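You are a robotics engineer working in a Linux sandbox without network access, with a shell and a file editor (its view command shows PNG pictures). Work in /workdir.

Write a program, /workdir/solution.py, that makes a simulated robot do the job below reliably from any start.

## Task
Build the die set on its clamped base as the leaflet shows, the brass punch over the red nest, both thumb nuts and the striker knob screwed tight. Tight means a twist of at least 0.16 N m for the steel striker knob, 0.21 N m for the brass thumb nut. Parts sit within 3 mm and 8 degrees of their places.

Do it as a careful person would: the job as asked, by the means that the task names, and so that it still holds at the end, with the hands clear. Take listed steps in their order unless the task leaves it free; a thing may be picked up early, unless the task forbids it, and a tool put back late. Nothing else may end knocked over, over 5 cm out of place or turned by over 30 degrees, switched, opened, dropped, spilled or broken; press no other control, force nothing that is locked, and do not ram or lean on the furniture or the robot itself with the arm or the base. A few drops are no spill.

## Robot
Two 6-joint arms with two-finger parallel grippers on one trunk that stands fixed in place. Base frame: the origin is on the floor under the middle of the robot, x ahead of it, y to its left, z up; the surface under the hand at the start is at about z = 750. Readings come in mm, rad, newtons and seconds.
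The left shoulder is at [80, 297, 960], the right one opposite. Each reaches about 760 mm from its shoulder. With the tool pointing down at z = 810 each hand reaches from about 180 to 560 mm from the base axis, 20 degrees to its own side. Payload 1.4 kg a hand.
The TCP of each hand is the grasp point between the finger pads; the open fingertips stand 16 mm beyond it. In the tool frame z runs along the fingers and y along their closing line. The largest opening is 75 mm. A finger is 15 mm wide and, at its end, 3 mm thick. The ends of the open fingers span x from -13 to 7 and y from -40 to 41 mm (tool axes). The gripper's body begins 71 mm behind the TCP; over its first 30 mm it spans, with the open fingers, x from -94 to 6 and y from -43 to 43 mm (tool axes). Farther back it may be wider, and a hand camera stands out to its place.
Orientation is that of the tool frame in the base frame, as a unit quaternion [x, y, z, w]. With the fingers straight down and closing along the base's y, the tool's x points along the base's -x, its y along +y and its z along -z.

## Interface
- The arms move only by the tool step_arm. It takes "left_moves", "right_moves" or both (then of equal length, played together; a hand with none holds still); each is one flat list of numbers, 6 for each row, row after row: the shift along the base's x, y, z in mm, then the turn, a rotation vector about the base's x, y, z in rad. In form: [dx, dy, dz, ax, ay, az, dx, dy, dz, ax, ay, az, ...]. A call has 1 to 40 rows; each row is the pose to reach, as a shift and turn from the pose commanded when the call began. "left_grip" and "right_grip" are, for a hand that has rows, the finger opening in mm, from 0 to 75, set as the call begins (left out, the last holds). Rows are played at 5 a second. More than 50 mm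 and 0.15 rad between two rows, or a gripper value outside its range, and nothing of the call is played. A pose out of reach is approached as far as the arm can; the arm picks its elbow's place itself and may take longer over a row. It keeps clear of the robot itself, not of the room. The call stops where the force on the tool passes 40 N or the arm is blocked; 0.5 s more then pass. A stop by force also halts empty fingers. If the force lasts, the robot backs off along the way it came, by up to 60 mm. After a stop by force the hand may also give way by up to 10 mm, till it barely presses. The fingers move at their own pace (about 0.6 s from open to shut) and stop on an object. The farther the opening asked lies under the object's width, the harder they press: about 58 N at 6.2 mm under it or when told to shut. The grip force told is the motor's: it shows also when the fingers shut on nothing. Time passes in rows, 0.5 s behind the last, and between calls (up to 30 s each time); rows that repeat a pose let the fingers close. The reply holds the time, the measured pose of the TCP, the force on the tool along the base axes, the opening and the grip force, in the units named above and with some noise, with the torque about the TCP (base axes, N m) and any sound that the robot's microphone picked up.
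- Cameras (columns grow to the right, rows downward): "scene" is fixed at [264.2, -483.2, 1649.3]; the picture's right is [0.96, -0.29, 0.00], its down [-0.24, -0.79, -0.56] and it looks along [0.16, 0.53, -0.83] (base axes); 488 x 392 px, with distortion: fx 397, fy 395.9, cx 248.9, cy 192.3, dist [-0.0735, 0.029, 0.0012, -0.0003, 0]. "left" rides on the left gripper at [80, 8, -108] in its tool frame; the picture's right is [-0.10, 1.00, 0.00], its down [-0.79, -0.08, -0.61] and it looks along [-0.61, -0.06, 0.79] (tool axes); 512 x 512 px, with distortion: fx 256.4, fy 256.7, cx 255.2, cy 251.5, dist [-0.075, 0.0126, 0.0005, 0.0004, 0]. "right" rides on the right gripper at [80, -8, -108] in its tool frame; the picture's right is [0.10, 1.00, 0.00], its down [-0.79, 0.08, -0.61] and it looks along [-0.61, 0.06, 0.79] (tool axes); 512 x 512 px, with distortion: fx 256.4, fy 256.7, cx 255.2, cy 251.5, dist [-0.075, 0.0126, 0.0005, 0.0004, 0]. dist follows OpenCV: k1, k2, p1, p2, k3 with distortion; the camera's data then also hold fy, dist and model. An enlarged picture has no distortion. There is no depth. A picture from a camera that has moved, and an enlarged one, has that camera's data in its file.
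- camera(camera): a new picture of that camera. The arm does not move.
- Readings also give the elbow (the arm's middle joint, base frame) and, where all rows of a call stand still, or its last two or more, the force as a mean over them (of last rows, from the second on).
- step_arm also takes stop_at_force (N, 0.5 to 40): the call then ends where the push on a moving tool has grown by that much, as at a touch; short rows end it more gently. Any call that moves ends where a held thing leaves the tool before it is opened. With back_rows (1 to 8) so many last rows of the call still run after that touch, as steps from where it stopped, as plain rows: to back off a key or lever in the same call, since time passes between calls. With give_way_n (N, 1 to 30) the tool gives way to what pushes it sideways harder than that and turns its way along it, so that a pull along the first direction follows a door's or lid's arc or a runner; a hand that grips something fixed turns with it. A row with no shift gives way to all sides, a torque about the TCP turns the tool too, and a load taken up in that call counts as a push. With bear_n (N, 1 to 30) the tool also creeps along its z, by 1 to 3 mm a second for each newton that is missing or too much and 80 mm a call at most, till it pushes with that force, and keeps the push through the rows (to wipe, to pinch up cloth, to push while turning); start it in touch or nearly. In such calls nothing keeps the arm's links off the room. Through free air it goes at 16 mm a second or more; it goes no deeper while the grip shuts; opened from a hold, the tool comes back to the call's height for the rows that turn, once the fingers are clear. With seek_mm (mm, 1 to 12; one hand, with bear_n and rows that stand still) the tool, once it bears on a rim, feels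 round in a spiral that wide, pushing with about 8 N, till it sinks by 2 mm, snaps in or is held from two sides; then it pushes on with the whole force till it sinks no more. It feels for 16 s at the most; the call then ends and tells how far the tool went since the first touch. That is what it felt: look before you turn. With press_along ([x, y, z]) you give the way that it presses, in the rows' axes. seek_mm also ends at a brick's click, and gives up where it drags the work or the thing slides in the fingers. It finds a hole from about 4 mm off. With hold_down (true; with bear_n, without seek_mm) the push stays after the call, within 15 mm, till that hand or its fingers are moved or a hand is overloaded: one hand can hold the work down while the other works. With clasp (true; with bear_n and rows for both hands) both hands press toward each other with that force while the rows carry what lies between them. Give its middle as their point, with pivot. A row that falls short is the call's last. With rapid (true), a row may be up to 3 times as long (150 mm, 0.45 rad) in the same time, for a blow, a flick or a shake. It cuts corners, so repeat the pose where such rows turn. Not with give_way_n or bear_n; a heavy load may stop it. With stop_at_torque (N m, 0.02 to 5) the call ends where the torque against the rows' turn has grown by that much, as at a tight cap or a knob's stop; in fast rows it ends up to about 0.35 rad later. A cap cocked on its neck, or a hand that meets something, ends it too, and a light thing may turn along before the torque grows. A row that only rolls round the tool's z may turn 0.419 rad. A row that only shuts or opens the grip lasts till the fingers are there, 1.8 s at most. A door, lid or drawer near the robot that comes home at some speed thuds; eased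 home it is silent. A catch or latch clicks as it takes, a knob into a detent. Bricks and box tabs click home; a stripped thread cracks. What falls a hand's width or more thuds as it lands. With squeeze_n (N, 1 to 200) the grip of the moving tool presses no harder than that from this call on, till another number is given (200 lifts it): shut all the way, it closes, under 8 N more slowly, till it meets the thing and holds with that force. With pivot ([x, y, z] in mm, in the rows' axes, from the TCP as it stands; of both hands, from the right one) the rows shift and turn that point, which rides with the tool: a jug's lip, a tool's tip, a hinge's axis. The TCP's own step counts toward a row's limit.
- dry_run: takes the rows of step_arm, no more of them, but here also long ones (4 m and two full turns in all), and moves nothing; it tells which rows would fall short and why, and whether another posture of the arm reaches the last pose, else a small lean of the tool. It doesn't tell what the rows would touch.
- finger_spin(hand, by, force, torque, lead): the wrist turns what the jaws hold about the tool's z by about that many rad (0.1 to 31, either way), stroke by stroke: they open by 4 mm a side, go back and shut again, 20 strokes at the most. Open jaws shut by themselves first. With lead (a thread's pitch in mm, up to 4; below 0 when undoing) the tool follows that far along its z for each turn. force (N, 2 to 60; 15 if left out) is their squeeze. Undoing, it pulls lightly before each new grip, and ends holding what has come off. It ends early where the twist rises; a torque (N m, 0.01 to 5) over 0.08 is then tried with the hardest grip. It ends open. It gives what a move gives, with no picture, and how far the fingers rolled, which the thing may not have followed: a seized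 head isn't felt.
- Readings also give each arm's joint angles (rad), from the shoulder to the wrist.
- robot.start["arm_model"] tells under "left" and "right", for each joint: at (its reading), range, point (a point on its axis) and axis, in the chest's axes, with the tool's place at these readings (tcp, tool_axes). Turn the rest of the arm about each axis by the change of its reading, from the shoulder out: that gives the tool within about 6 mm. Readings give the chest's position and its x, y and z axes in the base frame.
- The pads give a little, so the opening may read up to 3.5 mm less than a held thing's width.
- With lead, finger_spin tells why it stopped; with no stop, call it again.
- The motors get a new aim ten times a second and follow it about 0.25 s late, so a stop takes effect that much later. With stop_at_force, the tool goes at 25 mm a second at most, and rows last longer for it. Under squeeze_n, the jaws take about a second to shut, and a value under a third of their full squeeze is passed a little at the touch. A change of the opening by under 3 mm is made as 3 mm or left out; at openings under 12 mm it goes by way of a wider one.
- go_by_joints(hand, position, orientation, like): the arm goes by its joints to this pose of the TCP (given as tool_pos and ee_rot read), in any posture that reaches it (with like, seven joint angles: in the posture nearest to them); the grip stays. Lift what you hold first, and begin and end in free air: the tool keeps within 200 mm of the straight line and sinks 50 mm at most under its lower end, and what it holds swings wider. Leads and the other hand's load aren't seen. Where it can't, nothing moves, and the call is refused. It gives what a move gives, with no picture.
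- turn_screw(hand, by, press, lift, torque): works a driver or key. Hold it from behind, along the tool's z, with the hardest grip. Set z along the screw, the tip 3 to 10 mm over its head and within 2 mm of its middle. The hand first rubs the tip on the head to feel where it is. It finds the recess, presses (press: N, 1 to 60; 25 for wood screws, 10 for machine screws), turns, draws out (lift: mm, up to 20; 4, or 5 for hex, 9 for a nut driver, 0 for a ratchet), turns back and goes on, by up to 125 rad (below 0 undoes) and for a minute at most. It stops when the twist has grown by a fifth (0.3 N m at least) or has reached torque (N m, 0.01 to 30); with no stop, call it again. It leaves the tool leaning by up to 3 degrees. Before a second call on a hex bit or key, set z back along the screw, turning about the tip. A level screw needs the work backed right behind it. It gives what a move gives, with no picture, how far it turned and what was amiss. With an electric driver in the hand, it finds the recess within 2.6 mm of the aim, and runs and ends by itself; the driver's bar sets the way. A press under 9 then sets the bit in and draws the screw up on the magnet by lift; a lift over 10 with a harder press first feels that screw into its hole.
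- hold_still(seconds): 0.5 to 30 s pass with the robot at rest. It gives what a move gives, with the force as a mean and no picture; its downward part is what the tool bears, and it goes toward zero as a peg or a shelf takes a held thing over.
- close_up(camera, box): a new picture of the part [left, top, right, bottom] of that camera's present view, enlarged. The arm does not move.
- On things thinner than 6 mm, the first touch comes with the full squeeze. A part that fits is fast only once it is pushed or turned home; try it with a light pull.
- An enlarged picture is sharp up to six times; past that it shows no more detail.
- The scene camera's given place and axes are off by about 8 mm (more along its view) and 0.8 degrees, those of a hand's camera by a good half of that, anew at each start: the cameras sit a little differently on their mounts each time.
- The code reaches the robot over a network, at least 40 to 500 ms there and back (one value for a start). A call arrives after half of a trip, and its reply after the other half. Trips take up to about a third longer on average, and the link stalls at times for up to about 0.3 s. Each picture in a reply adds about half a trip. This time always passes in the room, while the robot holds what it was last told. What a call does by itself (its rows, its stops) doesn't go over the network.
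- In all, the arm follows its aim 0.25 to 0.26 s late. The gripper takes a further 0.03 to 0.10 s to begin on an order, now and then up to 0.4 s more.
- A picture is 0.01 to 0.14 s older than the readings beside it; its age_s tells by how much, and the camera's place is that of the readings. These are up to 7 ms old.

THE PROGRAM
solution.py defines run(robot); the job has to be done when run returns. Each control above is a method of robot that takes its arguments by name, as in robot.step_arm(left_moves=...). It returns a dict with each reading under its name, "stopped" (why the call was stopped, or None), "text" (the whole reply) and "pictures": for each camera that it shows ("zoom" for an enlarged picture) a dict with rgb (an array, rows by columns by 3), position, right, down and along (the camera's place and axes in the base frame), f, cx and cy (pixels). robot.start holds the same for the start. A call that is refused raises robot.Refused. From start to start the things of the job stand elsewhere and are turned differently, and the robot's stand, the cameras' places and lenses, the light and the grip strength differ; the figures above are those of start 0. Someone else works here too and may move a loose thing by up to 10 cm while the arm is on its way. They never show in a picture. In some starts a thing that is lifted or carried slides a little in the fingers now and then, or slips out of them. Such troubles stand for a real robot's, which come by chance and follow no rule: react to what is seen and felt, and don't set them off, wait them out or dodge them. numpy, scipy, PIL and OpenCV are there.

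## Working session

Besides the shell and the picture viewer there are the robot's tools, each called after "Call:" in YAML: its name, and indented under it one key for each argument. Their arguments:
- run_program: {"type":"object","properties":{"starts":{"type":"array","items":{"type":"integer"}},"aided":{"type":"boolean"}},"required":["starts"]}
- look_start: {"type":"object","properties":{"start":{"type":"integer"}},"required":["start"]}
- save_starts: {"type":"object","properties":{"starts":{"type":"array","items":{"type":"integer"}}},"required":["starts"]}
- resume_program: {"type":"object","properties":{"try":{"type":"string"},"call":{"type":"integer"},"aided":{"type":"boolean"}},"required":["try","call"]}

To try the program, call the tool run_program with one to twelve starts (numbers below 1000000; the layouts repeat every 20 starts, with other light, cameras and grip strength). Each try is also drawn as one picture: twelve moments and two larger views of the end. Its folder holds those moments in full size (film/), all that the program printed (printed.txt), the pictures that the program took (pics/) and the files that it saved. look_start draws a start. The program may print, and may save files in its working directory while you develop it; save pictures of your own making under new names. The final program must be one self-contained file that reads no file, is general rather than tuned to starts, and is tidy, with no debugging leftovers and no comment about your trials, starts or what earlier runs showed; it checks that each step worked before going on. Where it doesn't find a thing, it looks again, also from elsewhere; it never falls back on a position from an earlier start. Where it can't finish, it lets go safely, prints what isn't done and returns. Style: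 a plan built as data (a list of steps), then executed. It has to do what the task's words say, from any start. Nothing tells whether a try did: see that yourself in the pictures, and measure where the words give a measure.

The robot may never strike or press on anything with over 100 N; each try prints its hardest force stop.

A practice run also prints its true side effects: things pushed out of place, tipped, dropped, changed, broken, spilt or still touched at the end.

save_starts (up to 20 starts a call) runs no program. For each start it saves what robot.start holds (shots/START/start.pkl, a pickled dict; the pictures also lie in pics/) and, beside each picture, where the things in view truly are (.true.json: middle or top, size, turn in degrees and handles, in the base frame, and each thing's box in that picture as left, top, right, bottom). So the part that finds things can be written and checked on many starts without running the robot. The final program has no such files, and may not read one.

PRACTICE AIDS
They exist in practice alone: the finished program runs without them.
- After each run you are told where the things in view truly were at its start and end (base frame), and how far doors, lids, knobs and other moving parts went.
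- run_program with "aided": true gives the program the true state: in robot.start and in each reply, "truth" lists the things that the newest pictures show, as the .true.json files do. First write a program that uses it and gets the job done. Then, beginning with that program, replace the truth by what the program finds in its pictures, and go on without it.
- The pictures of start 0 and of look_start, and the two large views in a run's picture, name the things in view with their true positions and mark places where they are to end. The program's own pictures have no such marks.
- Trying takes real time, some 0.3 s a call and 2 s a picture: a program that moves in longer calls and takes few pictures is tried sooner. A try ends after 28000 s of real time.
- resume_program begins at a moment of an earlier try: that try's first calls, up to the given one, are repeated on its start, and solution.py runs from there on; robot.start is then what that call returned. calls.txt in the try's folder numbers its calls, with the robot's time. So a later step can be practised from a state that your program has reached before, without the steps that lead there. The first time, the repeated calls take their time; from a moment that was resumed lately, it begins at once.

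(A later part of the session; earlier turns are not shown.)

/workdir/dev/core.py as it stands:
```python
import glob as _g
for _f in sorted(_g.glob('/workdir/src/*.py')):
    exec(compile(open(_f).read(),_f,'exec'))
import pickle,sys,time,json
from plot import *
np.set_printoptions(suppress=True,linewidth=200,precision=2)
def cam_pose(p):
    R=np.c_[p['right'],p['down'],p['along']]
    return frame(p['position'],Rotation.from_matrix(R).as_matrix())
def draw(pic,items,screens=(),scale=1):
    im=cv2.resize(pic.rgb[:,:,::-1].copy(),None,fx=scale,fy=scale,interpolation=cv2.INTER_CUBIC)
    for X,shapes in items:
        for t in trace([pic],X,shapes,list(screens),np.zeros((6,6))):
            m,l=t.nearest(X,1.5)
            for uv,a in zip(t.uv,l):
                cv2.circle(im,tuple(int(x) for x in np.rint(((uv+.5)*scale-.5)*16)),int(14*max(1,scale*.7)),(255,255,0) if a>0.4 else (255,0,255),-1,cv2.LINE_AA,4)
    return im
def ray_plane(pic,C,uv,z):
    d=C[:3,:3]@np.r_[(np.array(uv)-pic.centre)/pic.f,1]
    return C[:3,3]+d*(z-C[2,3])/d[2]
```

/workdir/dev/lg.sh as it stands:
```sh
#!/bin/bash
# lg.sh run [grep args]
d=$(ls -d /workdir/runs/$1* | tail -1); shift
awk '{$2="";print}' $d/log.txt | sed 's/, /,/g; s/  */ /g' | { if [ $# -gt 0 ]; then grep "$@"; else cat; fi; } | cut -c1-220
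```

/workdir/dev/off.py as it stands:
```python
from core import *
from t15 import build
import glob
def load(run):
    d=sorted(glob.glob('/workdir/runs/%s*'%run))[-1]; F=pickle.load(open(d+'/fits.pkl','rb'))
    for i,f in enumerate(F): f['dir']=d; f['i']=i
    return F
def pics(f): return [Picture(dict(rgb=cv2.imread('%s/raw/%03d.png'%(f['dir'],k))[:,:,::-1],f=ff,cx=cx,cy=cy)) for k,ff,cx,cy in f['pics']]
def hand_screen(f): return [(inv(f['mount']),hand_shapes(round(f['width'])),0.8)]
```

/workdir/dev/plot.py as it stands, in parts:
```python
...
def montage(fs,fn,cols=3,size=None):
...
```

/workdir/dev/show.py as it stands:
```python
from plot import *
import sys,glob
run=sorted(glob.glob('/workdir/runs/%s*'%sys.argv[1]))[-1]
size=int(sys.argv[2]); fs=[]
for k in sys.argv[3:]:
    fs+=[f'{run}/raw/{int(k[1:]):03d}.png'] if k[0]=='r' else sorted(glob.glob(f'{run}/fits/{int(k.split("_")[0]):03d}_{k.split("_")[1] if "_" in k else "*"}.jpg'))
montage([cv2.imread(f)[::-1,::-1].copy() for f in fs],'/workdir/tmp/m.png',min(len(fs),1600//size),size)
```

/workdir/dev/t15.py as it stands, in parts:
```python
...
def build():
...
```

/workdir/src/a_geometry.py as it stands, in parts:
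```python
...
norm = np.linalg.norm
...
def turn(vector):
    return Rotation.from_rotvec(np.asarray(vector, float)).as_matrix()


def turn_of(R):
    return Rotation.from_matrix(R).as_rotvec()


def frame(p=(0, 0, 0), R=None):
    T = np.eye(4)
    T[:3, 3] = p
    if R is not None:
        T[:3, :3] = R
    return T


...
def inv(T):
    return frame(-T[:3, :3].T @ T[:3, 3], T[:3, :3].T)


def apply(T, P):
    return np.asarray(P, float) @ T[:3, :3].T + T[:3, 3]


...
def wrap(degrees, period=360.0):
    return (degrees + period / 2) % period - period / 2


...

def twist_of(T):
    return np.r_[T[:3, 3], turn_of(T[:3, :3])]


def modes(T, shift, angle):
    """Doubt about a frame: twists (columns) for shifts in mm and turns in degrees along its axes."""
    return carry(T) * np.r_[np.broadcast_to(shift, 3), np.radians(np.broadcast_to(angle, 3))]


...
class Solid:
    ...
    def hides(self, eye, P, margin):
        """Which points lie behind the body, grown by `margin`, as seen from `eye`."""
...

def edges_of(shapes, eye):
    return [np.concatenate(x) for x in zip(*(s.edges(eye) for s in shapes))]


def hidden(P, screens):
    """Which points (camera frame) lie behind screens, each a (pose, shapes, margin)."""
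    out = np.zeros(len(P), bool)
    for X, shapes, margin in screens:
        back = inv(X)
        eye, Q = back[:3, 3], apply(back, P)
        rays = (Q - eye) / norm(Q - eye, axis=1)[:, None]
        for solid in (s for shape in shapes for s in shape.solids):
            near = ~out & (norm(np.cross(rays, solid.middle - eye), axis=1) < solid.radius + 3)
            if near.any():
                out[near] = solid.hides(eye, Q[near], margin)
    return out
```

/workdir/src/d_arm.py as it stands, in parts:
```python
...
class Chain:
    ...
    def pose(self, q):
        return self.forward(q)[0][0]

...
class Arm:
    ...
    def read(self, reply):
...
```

View /workdir/start0/pics/000_scene.png

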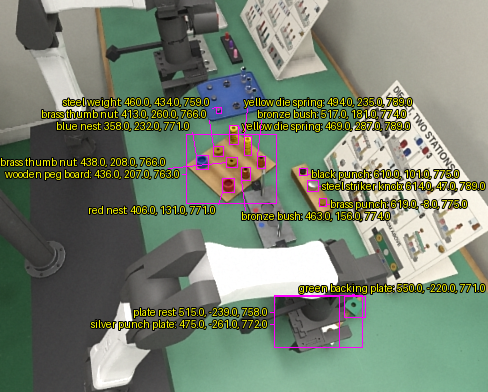

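View /workdir/runs/010_start0/film.png

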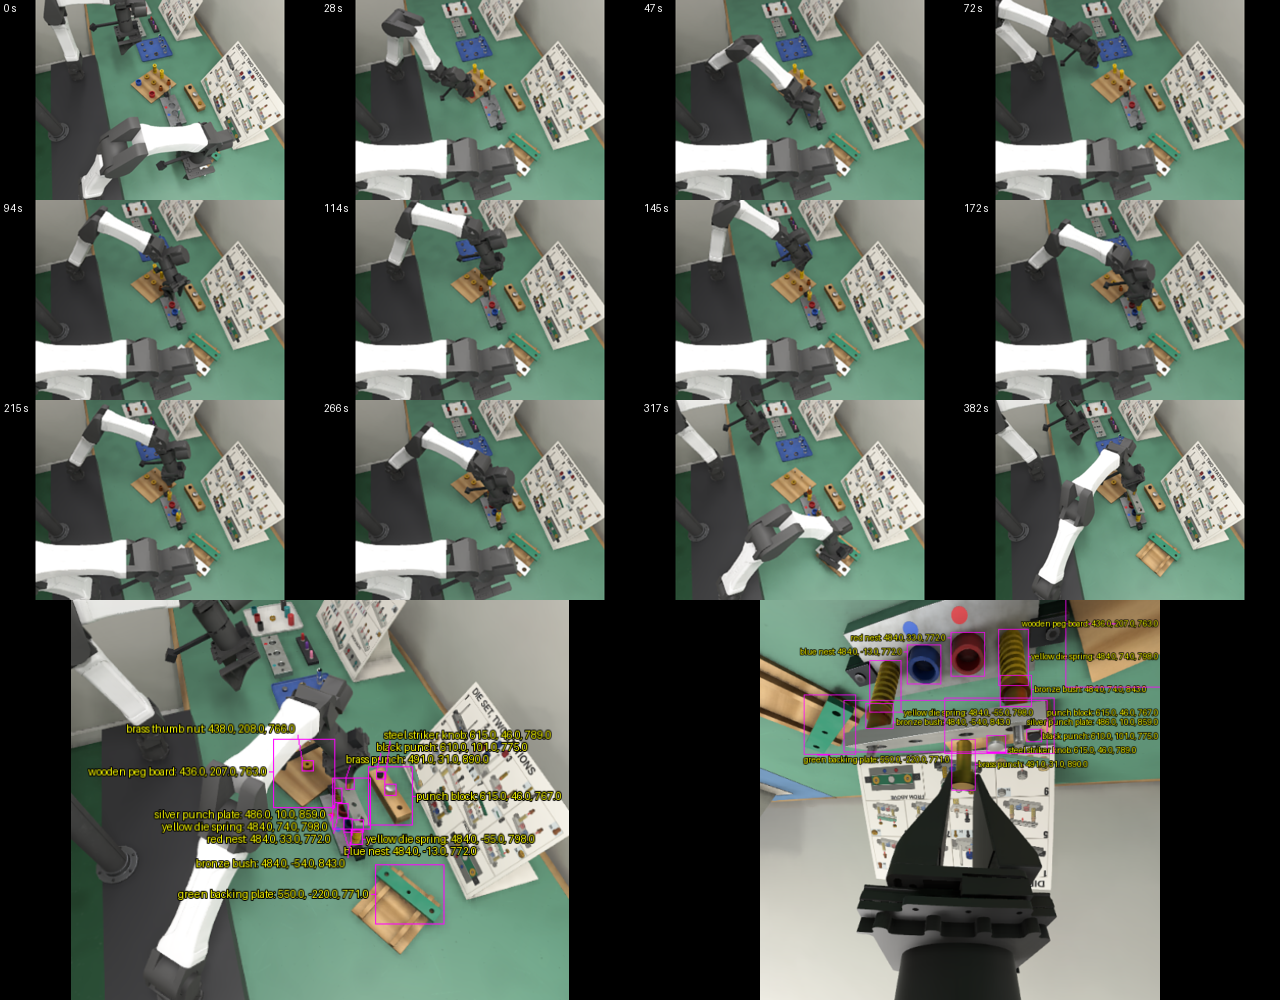

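```bash
cd /workdir; dev/lg.sh 010 | head -90
```

```text
3 fit#0 fingers share 0.93 n 128 moved [-3.13,0.78,3.64] [0.2,-0.0,-0.2] f [359]
4 fit#1 fingers share 0.94 n 130 moved [-1.79,3.25,5.34] [0.1,-0.1,-0.1] f [357]
6 fit#2 base share 0.73 n 265 moved [-3.71,-3.7,-0.82] [-1.2,0.4,0.6] f [493]
6 offsets [0.31,-0.33,0.56,-1.31,0.26,-0.34] base [486.25,8.7,750.03] -89.95
8 fit#3 base share 0.76 n 236 moved [-1.23,0.42,-1.15] [-0.2,0.3,0.2] f [428]
8 offsets [0.25,-0.48,0.77,-1.41,-0.01,-0.86] base [486.33,8.79,750.02] -90.34
10 fit#4 base share 0.71 n 193 moved [0.88,-0.06,0.87] [0.2,-0.2,-0.1] f [480]
10 offsets [0.18,-0.49,0.82,-1.36,-0.12,-1.1] base [485.88,9.15,750.03] -90.54
13 fit#5 base share 0.17 n 66 moved [-14.56,14.81,14.07] [2.9,1.2,1.7] f [496]
13 offsets [0.0,0.0,0.0,0.0,0.0,0.0] base [485.88,9.15,750.03] -90.54
16 fit#6 base share 0.39 n 143 moved [-11.33,10.43,12.31] [2.3,1.6,2.1] f [428]
16 offsets [-0.09,0.41,0.99,0.45,1.01,1.83] base [486.39,9.67,750.04] -90.4
20 fit#7 base share 0.32 n 111 moved [-5.92,0.37,-1.43] [0.1,1.2,-0.0] f [469]
20 offsets [-0.09,0.41,0.99,0.45,1.01,1.83] base [486.39,9.67,750.04] -90.4
20 choose [21.2,30.0,0.0,180.0,11.2,11.2]
23 fit#8 silver share 0.91 n 197 moved [1.26,-4.84,-1.78] [0.4,-1.8,-1.1] f [494]
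25 fit#9 silver share 0.95 n 223 moved [-2.41,-1.15,-1.45] [0.3,-0.8,0.1] f [524]
27 fit#10 silver share 0.95 n 222 moved [-2.57,-0.56,-0.96] [0.1,-0.4,0.1] f [597]
27 at part [-1.79,1.35,0.16] F [-0.5,-0.6,2.4]
28 closed 39.5 F [-3.4,-1.1,4.3]
29 lifted 39.5 F [0.0,0.0,-5.5]
30 still [-0.4,-0.3,-4.3] [0.05,-0.08,-0.01] [2.46,-5.65,-6.31,9.64,10.4,11.84]
31 fit#11 silver share 0.92 n 198 moved [0.15,-0.06,-0.03] [-0.0,-0.2,0.0] f [572]
31 grip [1.56,-0.08,-0.46] [-0.09,0.04,-0.25]
36 fit#12 silver share 0.86 n 183 moved [1.03,-0.08,-4.43] [-0.1,-0.7,-0.2] f [385]
36 fit#13 base share 0.28 n 55 moved [-0.23,-1.21,1.09] [-0.2,0.2,-0.1] f [385]
36 rel [1.6,-45.21,54.64] [0.11,-0.07,0.14] F [8.0,5.7,-1.2] w 39.2
38 fit#14 silver share 0.86 n 185 moved [0.07,-0.01,-0.05] [-0.0,-0.0,-0.0] f [391]
38 fit#15 base share 0.29 n 56 moved [-0.58,-1.69,-0.09] [-0.2,0.0,0.1] f [391]
38 rel [0.34,-44.24,54.77] [0.25,0.13,0.11] F [0.7,0.3,0.0] w 39.2
40 fit#16 silver share 0.85 n 182 moved [0.1,-0.0,-0.08] [0.0,-0.0,-0.1] f [390]
40 fit#17 base share 0.65 n 43 moved [-3.71,0.14,-1.88] [0.0,0.5,-0.0] f [390]
40 rel [3.84,-1.78,56.03] [-0.64,-0.47,-0.04] F [-10.3,-3.6,-5.0] w 39.2
41 down 50 [-0.73,-0.18,50.19] [-0.11,-0.04,0.13] F [5.1,2.5,-1.5]
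42 down 46 [0.07,0.58,44.11] [-0.09,-0.01,-0.27] F [11.4,6.4,0.1]
43 down 43 [-1.28,0.26,41.76] [0.19,0.15,-0.01] F [-3.3,-2.1,-4.0]
44 down 38 [0.8,-0.05,34.96] [-0.21,-0.06,-0.17] F [-3.7,-3.2,-2.5]
45 down 28 [-0.13,-0.53,26.43] [-0.05,0.05,-0.05] F [9.9,6.3,-1.1]
46 down 24 [-0.35,-0.07,23.8] [-0.13,0.19,-0.09] F [-8.6,-4.5,-2.3]
47 down 20 [0.44,-0.96,20.9] [-0.33,0.11,-0.07] F [2.4,0.8,3.2]
48 down 17 [-0.59,-1.14,20.39] [-0.18,0.25,-0.07] F [1.9,1.3,6.3]
49 fit#18 silver share 0.86 n 174 moved [0.05,0.02,-0.02] [0.0,0.0,0.0] f [375]
49 fit#19 base share 0.4 n 57 moved [-0.56,-2.65,-0.47] [-0.2,0.0,-0.1] f [375]
49 rel [-2.05,0.97,19.51] [0.06,0.59,0.04] F [1.9,1.3,6.3] w 39.2
50 opened 50.3 [-0.4,0.4,0.6]
52 fit#20 base share 0.35 n 73 moved [0.03,-1.99,3.14] [-0.5,0.1,0.1] f [430]
53 fit#21 silver share 0.47 n 106 moved [-0.75,0.33,11.52] [0.4,-0.6,0.0] f [474]
53 placed silver [0.2,-0.08,10.76] [0.58,0.38]
53 STATE silver call 53
53 choose brass punch [21.08,40.0,50.0,-20.0,10.7,11.1]
57 fit#22 punch block share 0.74 n 97 moved [-2.42,2.7,-2.25] [1.5,0.0,-0.2] f [664]
58 fit#23 brass punch share 0.62 n 44 moved [1.43,-2.14,0.98] [-0.0,0.0,-0.0] f [1450]
60 fit#24 brass punch share 0.56 n 38 moved [1.42,-0.97,-0.76] [0.0,-0.1,-0.0] f [1428]
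65 fit#25 brass punch share 0.59 n 39 moved [0.98,-0.85,-0.58] [0.0,-0.1,0.0] f [1444]
65 at part [2.19,-0.51,0.46] F [-11.1,-3.8,0.5]
66 closed 17.4 F [-10.9,-4.9,0.8]
67 fit#26 brass punch share 0.73 n 19 moved [1.16,-0.11,0.02] [-0.0,-2.5,-0.0] f [1442]
67 grip [-2.18,0.03,-0.6] [0.14,-3.52,-0.12]
68 lifted 17.4 F [-3.8,-1.1,-2.8]
69 fit#27 brass punch share 0.66 n 56 moved [1.66,-0.42,-0.35] [-0.3,-0.7,-0.0] f [1444]
69 grip [-2.82,-0.17,0.43] [0.36,-4.19,-0.27]
74 fit#28 brass punch share 0.68 n 58 moved [2.04,0.1,0.27] [0.0,-2.6,-0.0] f [441,1092]
74 fit#29 silver share 0.35 n 91 moved [1.54,0.94,-0.71] [3.3,0.0,0.2] f [441,1092]
74 rel [-1.77,-1.83,42.65] [0.64,5.91] F [1.9,2.1,1.5] w 17.4
```

```bash
cd /workdir/dev; python3 show.py 010 500 5 6 7 13 15 17
```

```text
(no output)
```

View /workdir/tmp/m.png

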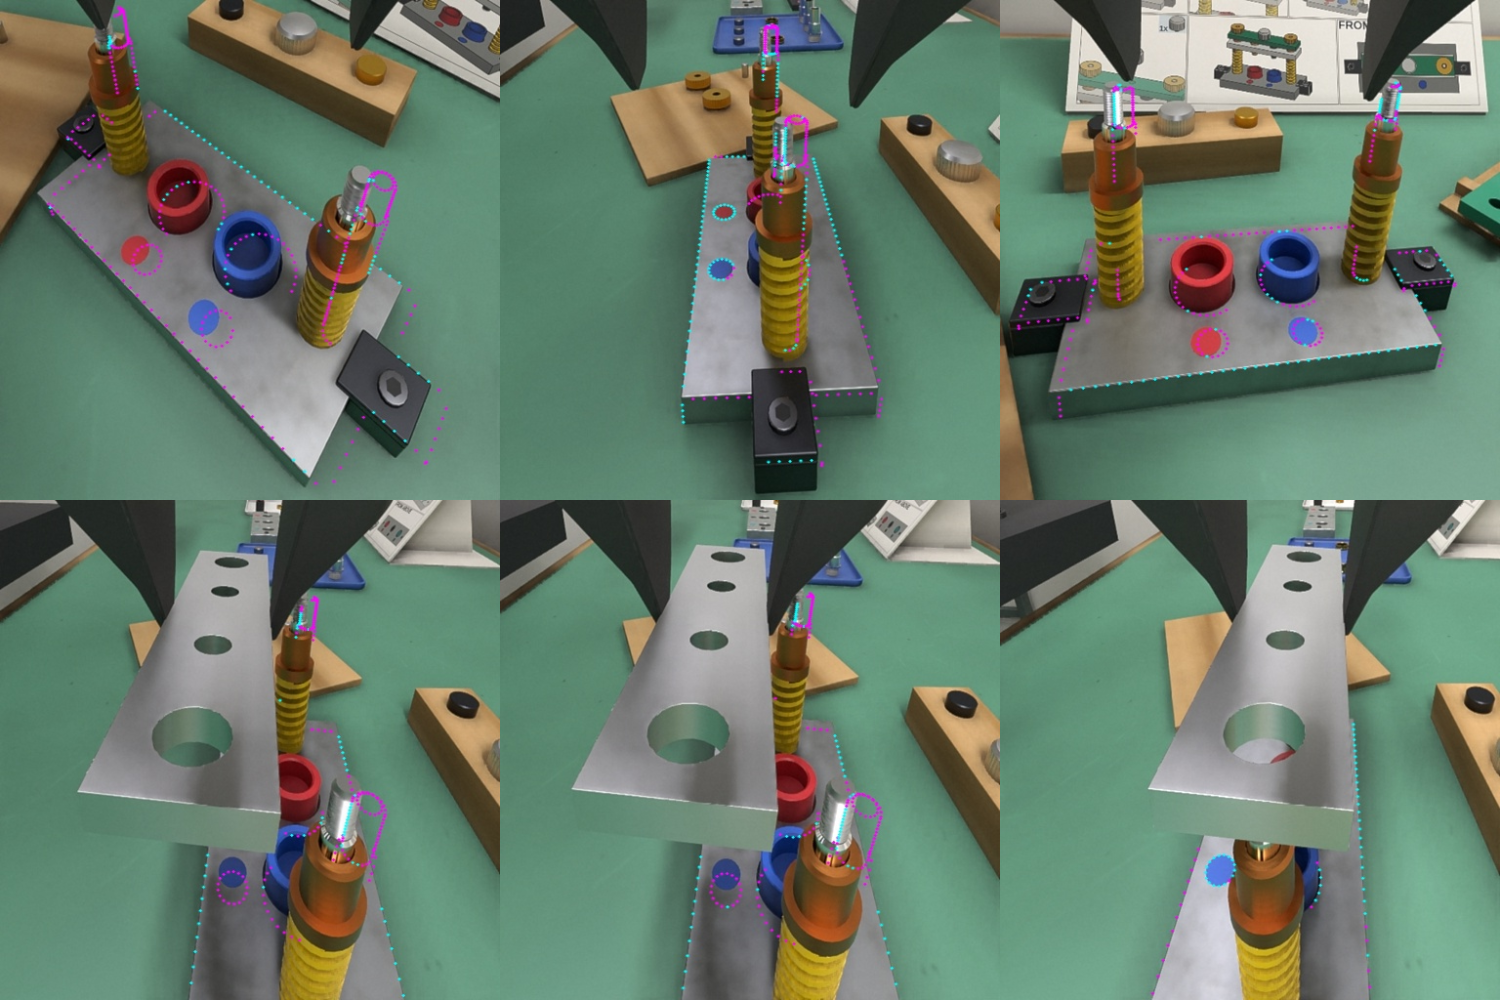

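```bash
cd /workdir/runs; for d in 005_*; do echo $d; ls -l --time-style=full-iso $d | awk '{print $7,$9}' | sed 's/\.[0-9]* / /' | tr '\n' ';'; echo; tail -1 $d/calls.txt; done; ls -l --time-style=full-iso 009_start0/raw | sed -n '2p;$p'; ls -l --time-style=full-iso 009_start0 | awk '{print $7,$9}'; nproc; free -g
```

```text
005_start0
 ;00:00:00 calls.txt;14:45:00 film;00:00:00 film.png;14:44:52 log.pkl;14:44:51 pics;14:44:52 printed.txt;14:44:52 shots.pkl;14:42:38 solution.py;
140 173.2 s step_arm
005_start13
 ;00:00:00 calls.txt;14:45:05 film;00:00:00 film.png;14:44:56 log.pkl;14:44:55 pics;14:44:56 printed.txt;14:44:57 shots.pkl;14:42:38 solution.py;
140 180.4 s step_arm
005_start5
 ;00:00:00 calls.txt;14:45:01 film;00:00:00 film.png;14:44:53 log.pkl;14:44:51 pics;14:44:53 printed.txt;14:44:53 shots.pkl;14:42:38 solution.py;
140 168.5 s step_arm
005_start8
 ;00:00:00 calls.txt;14:45:16 film;00:00:00 film.png;14:45:07 log.pkl;14:45:05 pics;14:45:07 printed.txt;14:45:07 shots.pkl;14:42:37 solution.py;
140 201.4 s step_arm
-rw-r--r-- 1 agent agent 337248 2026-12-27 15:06:43.836923089 +0000 000.png
-rw-r--r-- 1 agent agent 300111 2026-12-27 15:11:21.676910612 +0000 087.png
 
00:00:00.000000000 calls.txt
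15:11:38.792909843 film
00:00:00.000000000 film.png
15:11:21.724910610 fits
15:11:21.734179990 fits.pkl
15:11:21.728704415 log.txt
15:11:21.647908307 pics
15:06:42.519105538 printed.txt
15:11:21.664910612 raw
15:11:21.740910609 rep.pkl
15:06:42.219711369 solution.py
2
               total        used        free      shared  buff/cache   available
Mem:               3           0           3           0           0           3
Swap:              0           0           0
```

```bash
cd /workdir; cat dev/plot.py; python3 - <<'E'
import json
d=json.load(open('shots/0/pics/000_scene.true.json'))
print(d.keys()); print(d['things'][0]); print([t['name'] for t in d['things']])
E
```

```text
import numpy as np, cv2
COL=[(200,80,0),(0,120,255),(0,160,0),(0,0,200),(160,0,160),(100,100,100)]
def plot(panels,fn,cols=1,w=600,h=140):
    """panels: list of lists of y arrays or (x,y) pairs"""
    rows=(len(panels)+cols-1)//cols
    im=np.full((rows*h,cols*w,3),255,np.uint8)
    for k,P in enumerate(panels):
        ox,oy=(k%cols)*w,(k//cols)*h
        S=[(np.asarray(p[0],float),np.asarray(p[1],float),False) if isinstance(p,tuple) else (np.arange(len(p)),np.asarray(p,float),True) for p in P]
        x0=min(s[0].min() for s in S);x1=max(s[0].max() for s in S);y0=min(s[1].min() for s in S);y1=max(s[1].max() for s in S)
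        f=lambda x,y:(int(ox+45+(x-x0)/(x1-x0+1e-9)*(w-55)),int(oy+h-14-(y-y0)/(y1-y0+1e-9)*(h-22)))
        cv2.rectangle(im,f(x0,y0),f(x1,y1),(200,200,200))
        if y0<0<y1: cv2.line(im,f(x0,0),f(x1,0),(200,200,200))
        for t,p in [('%.4g'%y1,(ox,oy+14)),('%.4g'%y0,(ox,oy+h-14)),('%.4g'%x0,(ox+45,oy+h-2)),('%.4g'%x1,(ox+w-45,oy+h-2))]: cv2.putText(im,t,p,0,0.38,(0,0,0))
        for c,(x,y,line) in zip(COL,S):
            pts=[f(a,b) for a,b in zip(x,y)]
            if line: cv2.polylines(im,[np.array(pts)],False,c,1,cv2.LINE_AA)
            for p in pts: cv2.circle(im,p,2,c,-1)
    cv2.imwrite(fn,im)
def montage(fs,fn,cols=3,size=None):
    ims=[cv2.imread(f) if isinstance(f,str) else f for f in fs]
    if size: ims=[cv2.resize(i,(size,int(size*i.shape[0]/i.shape[1])),interpolation=cv2.INTER_AREA if size<i.shape[1] else cv2.INTER_CUBIC) for i in ims]
    w=max(i.shape[1] for i in ims);h=max(i.shape[0] for i in ims)
    cols=min(cols,len(ims)); rows=(len(ims)+cols-1)//cols
    W=np.zeros((rows*h,cols*w,3),np.uint8)
    for k,i in enumerate(ims): W[(k//cols)*h:(k//cols)*h+i.shape[0],(k%cols)*w:(k%cols)*w+i.shape[1]]=i
    cv2.imwrite(fn,W)
dict_keys(['time_s', 'things'])
{'name': 'silver punch plate', 'centre': [475.0, -261.0, 772.0], 'size': [164.0, 40.0, 12.0], 'yaw': -61.0, 'tilt': 0, 'foot_top_z': [766.0, 778.0], 'box': [274, 296, 339, 347]}
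['silver punch plate', 'green backing plate', 'red nest', 'yellow die spring', 'bronze bush', 'brass punch', 'blue nest', 'yellow die spring', 'bronze bush', 'black punch', 'steel striker knob', 'brass thumb nut', 'brass thumb nut', 'plate rest', 'wooden peg board', 'steel weight']
```

```bash
cd /workdir; cp -r src /workdir/tmp/src_v1; python3 - <<'E'
import re
s=open('src/a_geometry.py').read()
s=s.replace('''def twist_of(T):
    return np.r_[T[:3, 3], turn_of(T[:3, :3])]
''','''def screws(twists):
    """The motions that twists (rows: shift, then turn) lead to."""
    v, w = np.atleast_2d(twists)[:, :3], np.atleast_2d(twists)[:, 3:]
    angle = np.maximum(norm(w, axis=1, keepdims=True), 1e-4)
    across = np.cross(w, v)
    T = np.tile(np.eye(4), (len(v), 1, 1))
    T[:, :3, :3] = turn(w)
    T[:, :3, 3] = v + across * (1 - np.cos(angle)) / angle ** 2 + np.cross(w, across) * (angle - np.sin(angle)) / angle ** 3
    return T


def moved(X, twist):
    return screws(twist)[0] @ X


def twist_of(T):
    w = turn_of(T[:3, :3])
    return np.r_[np.linalg.solve(screws(np.c_[np.eye(3), [w, w, w]])[:, :3, 3].T, T[:3, 3]), w]
''')
s=s.replace('''def edges_of(shapes, eye):''','''class Placed(Shape):
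    """Shapes that sit at a pose on something else."""

    def __init__(self, pose, shapes):
        self.pose, self.shapes = pose, shapes

    def edges(self, eye):
        points, along, shows = edges_of(self.shapes, apply(inv(self.pose), eye))
        return apply(self.pose, points), along @ self.pose[:3, :3].T, shows


def edges_of(shapes, eye):''')
s=s.replace('''        back = inv(X)
        eye, Q''','''        out |= hidden(P, [(X @ s.pose, s.shapes, margin) for s in shapes if isinstance(s, Placed)])
        back = inv(X)
        eye, Q''')
open('src/a_geometry.py','w').write(s)
E
cat > src/b_vision.py <<'E'
# ---------------------------------------------------------------- fitting shapes to pictures

DIRECTIONS = 12


class Picture:
    """An enlarged picture: a pinhole camera without distortion."""

    def __init__(self, data):
        self.rgb, self.f = data["rgb"], float(data["f"])
        self.centre = np.array([data["cx"], data["cy"]], float)
        self.size = np.array(self.rgb.shape[1::-1])
        self.smooth = cv2.GaussianBlur(np.sqrt(self.rgb.astype(np.float32) + 4) * 22, (0, 0), 0.8)

    def project(self, P):
        return P[..., :2] / np.maximum(P[..., 2:], 1) * self.f + self.centre

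    def shows(self, P, border=4):
        uv = self.project(P)
        return (P[..., 2] > 20) & (uv > border).all(-1) & (uv < self.size - 1 - border).all(-1)

    def sample(self, uv, image=None):
        uv = np.asarray(uv, np.float32)
        grid = uv.reshape(len(uv), -1, 2)
        image = self.smooth if image is None else image
        out = cv2.remap(image, grid, None, cv2.INTER_LINEAR, borderMode=cv2.BORDER_REPLICATE)
        return out.reshape(uv.shape[:-1] + image.shape[2:])

    def edge_profiles(self, uv, normal, reach):
        """How strongly, and how clearly from 0 to 1, an edge runs across each normal, pixel by pixel."""
        steps = np.arange(-reach - 1, reach + 2)[None, None, :, None]
        sides = np.array([-2.0, 0.0, 2.0])[None, :, None, None]
        tangent = normal[:, ::-1] * (1, -1)
        colour = self.sample(uv[:, None, None] + steps * normal[:, None, None] + sides * tangent[:, None, None])
        across = norm((colour[:, :, 2:] - colour[:, :, :-2]).mean(1), axis=-1) / 2
        lengthwise = norm(colour[:, 2, 1:-1] - colour[:, 0, 1:-1], axis=-1) / 4
        clear = np.maximum(across - 0.7 * lengthwise, 0)
        return across, clear ** 2 / (clear ** 2 + 3.0 ** 2)

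    @functools.cached_property
    def edge_distances(self):
        """At half size and for each direction, the distance to the nearest edge that runs that way."""
        small = cv2.resize(self.smooth, tuple((self.size // 2).tolist()), interpolation=cv2.INTER_AREA)
        dx, dy = cv2.Sobel(small, cv2.CV_32F, 1, 0), cv2.Sobel(small, cv2.CV_32F, 0, 1)
        doubled = cv2.GaussianBlur(np.dstack([(dx * dx - dy * dy).sum(2), (2 * dx * dy).sum(2)]), (0, 0), 0.7)
        runs = np.arctan2(doubled[..., 1], doubled[..., 0]) / 2 + np.pi / 2
        edges = cv2.Canny(dx.astype(np.int16), dy.astype(np.int16), 16, 36, L2gradient=True) > 0
        masks = [edges & (np.abs(wrap(np.degrees(runs) - k * 180 / DIRECTIONS, 180)) < 17) for k in range(DIRECTIONS)]
        return np.array([cv2.distanceTransform(np.uint8(~mask), cv2.DIST_L2, 3) for mask in masks]) * 2

    def edge_votes(self, Q, along, width):
        """For trial sets of edge points (camera frame), how much nearer than by chance the picture's edges are."""
        near = 1 / (1 + (np.minimum(self.edge_distances, 500) / width) ** 2)
        size = 2 * int(2 * width + 10) + 1
        table = np.pad(near - np.array([cv2.blur(layer, (size, size)) for layer in near]), ((0, 0), (1, 1), (1, 1)))
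        flat_on = Q[..., :2] / np.maximum(Q[..., 2:], 1)
        runs = along[..., :2] - flat_on * along[..., 2:]
        layer = np.rint(np.arctan2(runs[..., 1], runs[..., 0]) * DIRECTIONS / np.pi).astype(np.int32) % DIRECTIONS
        uv = np.clip((flat_on * self.f + self.centre + 0.5) / 2 + 1, 0, self.size // 2 + 1).astype(np.int32)
        return table[layer, uv[..., 1], uv[..., 0]].sum(-1)


Fit = namedtuple("Fit", "pose doubt share count")


class Traces:
    """The edges that a picture shows near those of a body at pose X (camera frame)."""

    def __init__(self, picture, X, P, along, reach):
        self.picture, self.P = picture, P
        Q = apply(X, P)
        self.uv = picture.project(Q)
        tangent = picture.project(Q + 0.1 * along @ X[:3, :3].T) - self.uv
        self.normal = tangent[:, ::-1] * (1, -1) / np.maximum(norm(tangent, axis=1), 1e-9)[:, None]
        strength, clear = picture.edge_profiles(self.uv, self.normal, reach)
        a, b, c = strength[:, :-2], strength[:, 1:-1], strength[:, 2:]
        self.peaks = np.where((b >= a) & (b > c), clear[:, 1:-1], 0)
        self.peaks *= np.sqrt(b / np.maximum(cv2.dilate(b, np.ones((1, 9), np.uint8)), 1e-6))
        self.offsets = np.arange(1 - reach, reach) + 0.5 * (c - a) / np.maximum(2 * b - a - c, 1e-6)
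        self.noise = np.hypot(0.5, 0.12 * picture.f / Q[:, 2])

    def rates(self, X):
        """Pixels along each normal for a twist of the body."""
        Q = apply(X, self.P)
        pull = np.c_[self.normal, -(self.normal * Q[:, :2]).sum(1) / Q[:, 2]] * (self.picture.f / Q[:, 2:])
        return np.c_[pull, np.cross(Q, pull)]

    def nearest(self, X, slack):
        """For each point the miss to the likeliest edge, and how likely that is."""
        miss = self.offsets - ((self.picture.project(apply(X, self.P)) - self.uv) * self.normal).sum(1)[:, None]
        likely = self.peaks * np.exp(-0.5 * np.minimum((miss / (slack * self.noise[:, None])) ** 2, 50))
        best = likely.argmax(1)[:, None]
        return np.take_along_axis(miss, best, 1)[:, 0], np.take_along_axis(likely, best, 1)[:, 0]


def showing(X, shapes, screens):
    """The edge points of a body at pose X, and their directions, that nothing hides."""
    eye = inv(X)[:3, 3]
    P, along, shows = edges_of(shapes, eye)
    shows &= np.abs((along * (P - eye)).sum(1)) < 0.97 * norm(P - eye, axis=1)
    shows[shows] = ~hidden(apply(X, P[shows]), [(X, shapes, -0.25), *screens])
    return P[shows], along[shows]


def trace(pictures, X, P, along, reach):
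    """Trace each edge point in the most enlarged picture that holds it."""
    out, left = [], np.ones(len(P), bool)
    for picture in sorted(pictures, key=lambda p: -p.f):
        use = left & picture.shows(apply(X, P))
        if use.sum() >= 4:
            out.append(Traces(picture, X, P[use], along[use], reach))
            left &= ~use
    return out


def polish(traces, X0, doubt, u, slacks):
    """Robust least squares for the pose moved(X0, doubt @ u), with u held near 0."""
    for slack in slacks:
        X = moved(X0, doubt @ u)
        H, g, score = np.eye(len(u)), -u, -0.5 * u @ u
        for t in traces:
            miss, likely = t.nearest(X, slack)
            J = t.rates(X) @ doubt
            w = likely / (2 * t.noise) ** 2
            H, g, score = H + J.T @ (J * w[:, None]), g + J.T @ (w * miss), score + likely.sum()
        u = u + np.linalg.solve(H, g)
    return score, u, H


def search(picture, X, P, along, doubt, rng):
    """Likely poses within the doubt, unlike each other: random trials that gather round the best ones."""
    few = rng.permutation(len(P))[:110]
    Q, along, worth = apply(X, P[few]), along[few] @ X[:3, :3].T, len(P) / len(few)
    pixels = (picture.project(np.array([apply(M, Q) for M in screws(0.1 * doubt.T)])) - picture.project(Q)).reshape(6, -1) * 10
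    values, ways = np.linalg.eigh(pixels @ pixels.T / len(Q))
    extents = np.sqrt(np.maximum(values, 1e-9))

    def cells(width):
        return np.prod(np.hypot(1, 2.2 * extents / width))

    width = next(w for w in 3 * 1.2 ** np.arange(30) if cells(w) < 1500)
    trials = 1.25 * rng.standard_normal((int(np.clip(6 * cells(width), 300, 9000)), 6))
    while True:
        M = screws(trials @ doubt.T).astype(np.float32)
        turns = M[:, :3, :3].transpose(0, 2, 1)
        votes = picture.edge_votes(np.float32(Q) @ turns + M[:, None, :3, 3], np.float32(along) @ turns, width)
        ranked, best = trials[np.argsort(0.25 * (trials ** 2).sum(1) - worth * votes)[:400]], []
        while len(ranked) and len(best) < (24 if width > 3.1 else 4):
            best.append(ranked[0])
            ranked = ranked[norm((ranked - ranked[0]) @ ways * extents, axis=1) > 1.2 * width]
        if width <= 3.1:
            return best
        steps = rng.standard_normal((60 * len(best), 6)) * np.minimum(0.45 * width / extents, 0.6) @ ways.T
        trials, width = np.vstack([best, np.repeat(best, 60, 0) + steps]), max(3.0, 0.65 * width)


def fit(pictures, X, shapes, doubt, screens=()):
    """The pose in the camera's frame, near X, at which the shapes' edges lie on the pictures' edges.
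    Also the doubt left, and the share and number of the edge points that were found."""
    values, vectors = np.linalg.eigh(doubt @ doubt.T)
    doubt = vectors * np.sqrt(np.maximum(values, 0))
    P, along = showing(X, shapes, screens)
    if len(P) < 8:
        return Fit(X, doubt, 0.0, 0)
    widest = max(pictures, key=lambda p: p.shows(apply(X, P)).sum() + p.f * 1e-4)
    starts = [np.zeros(6), *search(widest, X, P, along, doubt, np.random.default_rng(0))]
    tries = [polish(trace(pictures, moved(X, doubt @ u), P, along, 12), X, doubt, u, (4, 3, 2, 2, 1.5, 1.5)) for u in starts]
    _, u, _ = max(tries, key=lambda r: r[0])
    traces = trace(pictures, moved(X, doubt @ u), *showing(moved(X, doubt @ u), shapes, screens), 8)
    _, u, H = polish(traces, X, doubt, u, (3, 2, 2, 1.5, 1.5, 1.5))
    X = moved(X, doubt @ u)
    found = np.concatenate([t.nearest(X, 1.5)[1] for t in traces] + [[0]])
    return Fit(X, doubt @ np.linalg.cholesky(np.linalg.inv(H)), found.mean(), found.sum())
E
python3 - <<'E'
s=open('/workdir/dev/core.py').read()
s=s.replace("for t in trace([pic],X,shapes,list(screens),np.zeros((6,6))):","for t in trace([pic],X,*showing(X,shapes,list(screens)),6):")
open('/workdir/dev/core.py','w').write(s)
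E
cat > dev/t18.py <<'E'
from off import *
T=build(); F=load('010'); base=T['base']
rid=[Placed(frame((x,0,z)),T[n].shapes) for n,x,z in [('red nest',-23,10),('blue nest',23,10),('spring 1',-64,18),('spring 2',64,18),('bush 1',-64,78),('bush 2',64,78)]]
ims=[]
for i in (2,3,4,5,6,7,13,15,17,19):
    f=F[i]; sc=hand_screen(f)
    if f['held']: sc.append((inv(f['mount'])@f['grip'],T[f['held']].shapes,.6))
    d0=f['doubt0']
    if i>5: d0=np.c_[d0,modes(inv(f['mount'])@frame((0,0,-150)),2,1.5)]
    p=pics(f); t=time.time(); r=fit(p,f['X0'],base.shapes+rid,d0,sc); t=time.time()-t
    d=inv(f['X0'])@r.pose
    print(i,'%.2f %d'%(r.share,r.count),d[:3,3],np.degrees(turn_of(d[:3,:3])),'sig',norm(np.linalg.lstsq(d0,twist_of(r.pose@inv(f['X0'])),rcond=None)[0]).round(1),'t %.2f'%t)
    if i>4: ims.append(draw(p[0],[(r.pose,base.shapes+rid)],sc)[::-1,::-1].copy())
montage(ims[:6],'/workdir/tmp/m.png',3,500)
E
cd dev; python3 t18.py
```

```text
2 0.65 603 [-3.69 -3.7  -0.88] [-1.24  0.43  0.64] sig 1.9 t 0.31
3 0.69 514 [-1.23  0.45 -1.03] [-0.21  0.31  0.3 ] sig 1.7 t 0.10
4 0.60 512 [ 0.97 -0.32  1.18] [ 0.   -0.11 -0.03] sig 1.5 t 0.11
5 0.69 609 [-22.25  13.71  15.94] [3.8  1.98 2.23] sig 2.6 t 0.23
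6 0.73 544 [-13.9   10.65  11.04] [4.41 1.58 1.81] sig 2.8 t 0.21
7 0.66 594 [-8.9  -1.11  3.52] [ 2.29  0.89 -0.26] sig 5.8 t 0.19
13 0.71 415 [-7.7  -1.12  1.97] [1.71 1.02 0.15] sig 4.5 t 0.22
15 0.70 400 [-8.42 -1.56  0.02] [1.67 0.87 0.21] sig 4.9 t 0.23
17 0.75 185 [-4.4   0.48 -2.29] [ 1.55  0.73 -0.29] sig 4.0 t 0.22
19 0.70 162 [-4.48 -1.66 -3.3 ] [ 1.64  0.4  -0.16] sig 4.8 t 0.17
```

View /workdir/tmp/m.png

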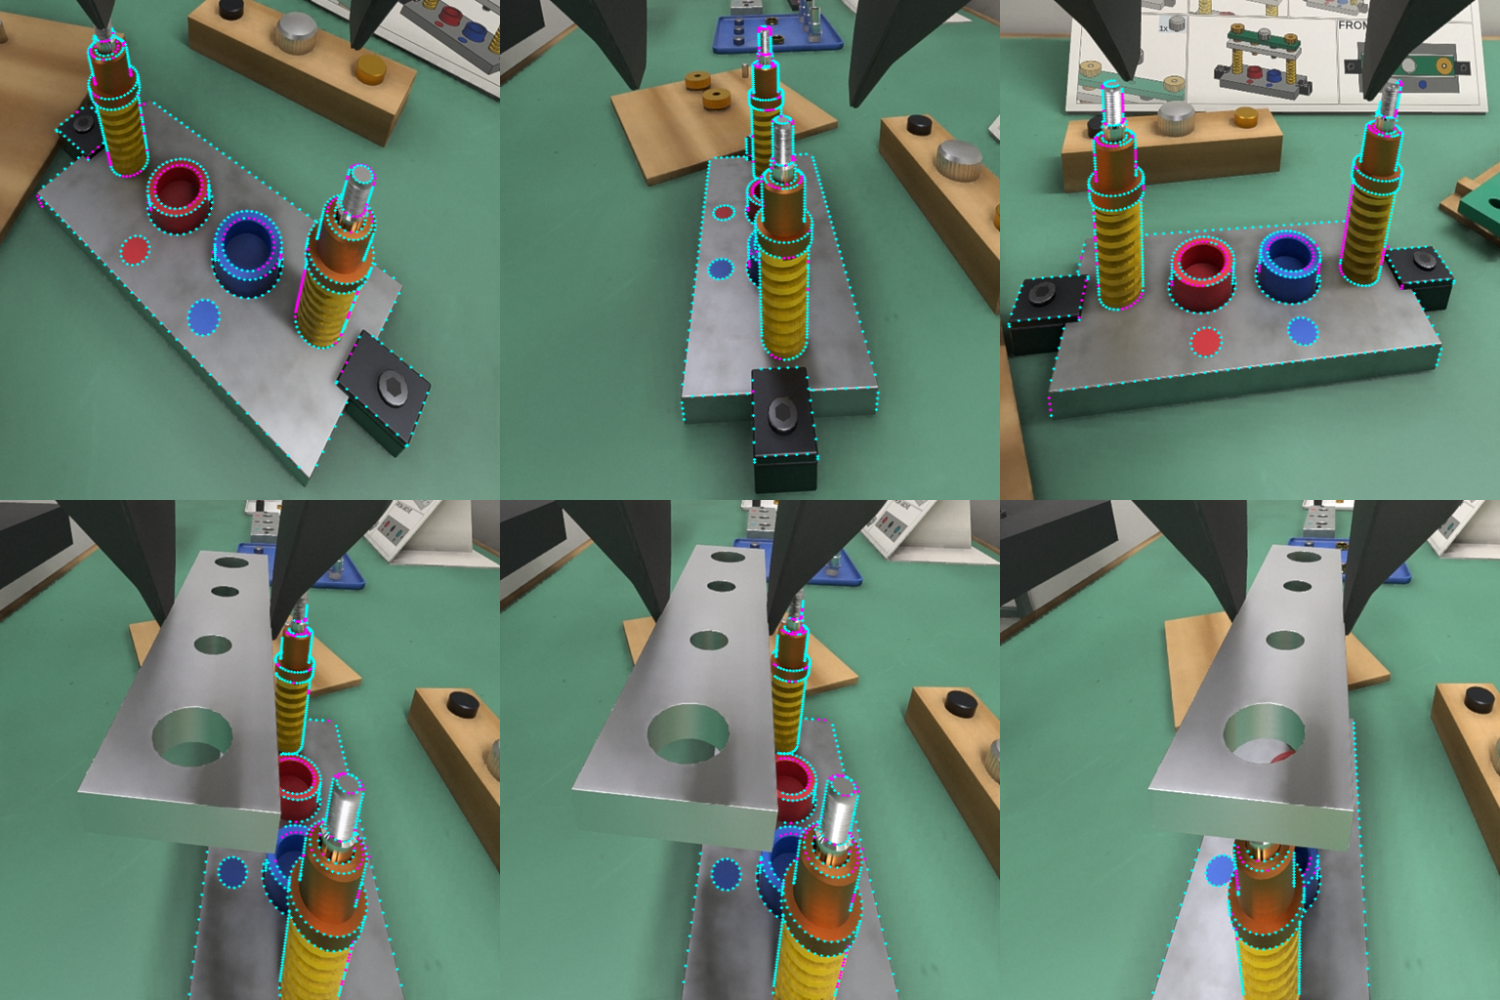

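```bash
cd /workdir/dev; python3 - <<'E'
from off import *
seen=set()
for f in ('scene','left','right'):
  for t in json.load(open(f'../shots/0/pics/000_{f}.true.json'))['things']:
    if t['name'] not in seen: seen.add(t['name']); print(t['name'],t['size'],t['foot_top_z'])
for r in ('009','010'):
    F=load(r)
    for n in ('nest','spring','bush','punch'):
        print(r,n,[(f['i'],f['by'][:3],[int(p[1]) for p in f['pics']]) for f in F if n in f['name'] and 'block' not in f['name']][:9])
E
```

```text
silver punch plate [164.0, 40.0, 12.0] [766.0, 778.0]
green backing plate [164.0, 34.0, 10.0] [766.0, 776.0]
red nest [32.0, 32.0, 24.0] [759.0, 783.0]
yellow die spring [22.0, 22.0, 60.0] [759.0, 819.0]
bronze bush [24.0, 24.0, 30.0] [759.0, 789.0]
brass punch [19.0, 19.0, 38.0] [756.0, 794.0]
blue nest [32.0, 32.0, 24.0] [759.0, 783.0]
black punch [19.0, 19.0, 38.0] [756.0, 794.0]
steel striker knob [28.0, 28.0, 27.0] [776.0, 803.0]
brass thumb nut [30.0, 30.0, 15.0] [759.0, 774.0]
plate rest [140.0, 150.0, 16.0] [750.0, 766.0]
wooden peg board [176.0, 190.0, 27.0] [750.0, 777.0]
steel weight [18.0, 18.0, 11.0] [754.0, 765.0]
009 nest [(5, 'sig', [1407]), (6, 'sig', [1544]), (7, 'sig', [1551]), (8, 'see', [1551]), (9, 'see', [1551]), (10, 'see', [270, 1297]), (12, 'see', [281, 1549]), (14, 'see', [279, 1551]), (17, 'sig', [1527])]
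009 spring [(33, 'sig', [1142]), (34, 'sig', [1107]), (35, 'sig', [1042]), (36, 'see', [1042]), (37, 'see', [1059]), (38, 'see', [475, 947]), (40, 'see', [468, 1042]), (42, 'see', [387, 1059]), (45, 'sig', [1125])]
009 bush [(61, 'sig', [1514]), (62, 'sig', [1542]), (63, 'sig', [1554]), (64, 'see', [1554]), (65, 'see', [1554]), (66, 'see', [493, 1356]), (68, 'see', [470, 1448]), (70, 'see', [418, 1554]), (73, 'sig', [1544])]
009 punch []
010 nest []
010 spring []
010 bush []
010 punch [(23, 'sig', [1450]), (24, 'sig', [1428]), (25, 'sig', [1444]), (26, 'see', [1442]), (27, 'see', [1444]), (28, 'see', [441, 1092])]
```

```bash
cd /workdir/dev; python3 - <<'E'
from plot import *
import glob
fs=['009_start0/fits/006_0','009_start0/fits/009_0','009_start0/fits/037_0','009_start0/fits/065_0','010_start0/fits/024_0','010_start0/fits/027_0']
montage([cv2.imread('../runs/'+f+'.jpg')[::-1,::-1].copy() for f in fs],'/workdir/tmp/m.png',3,500)
E
```

```text
(no output)
```

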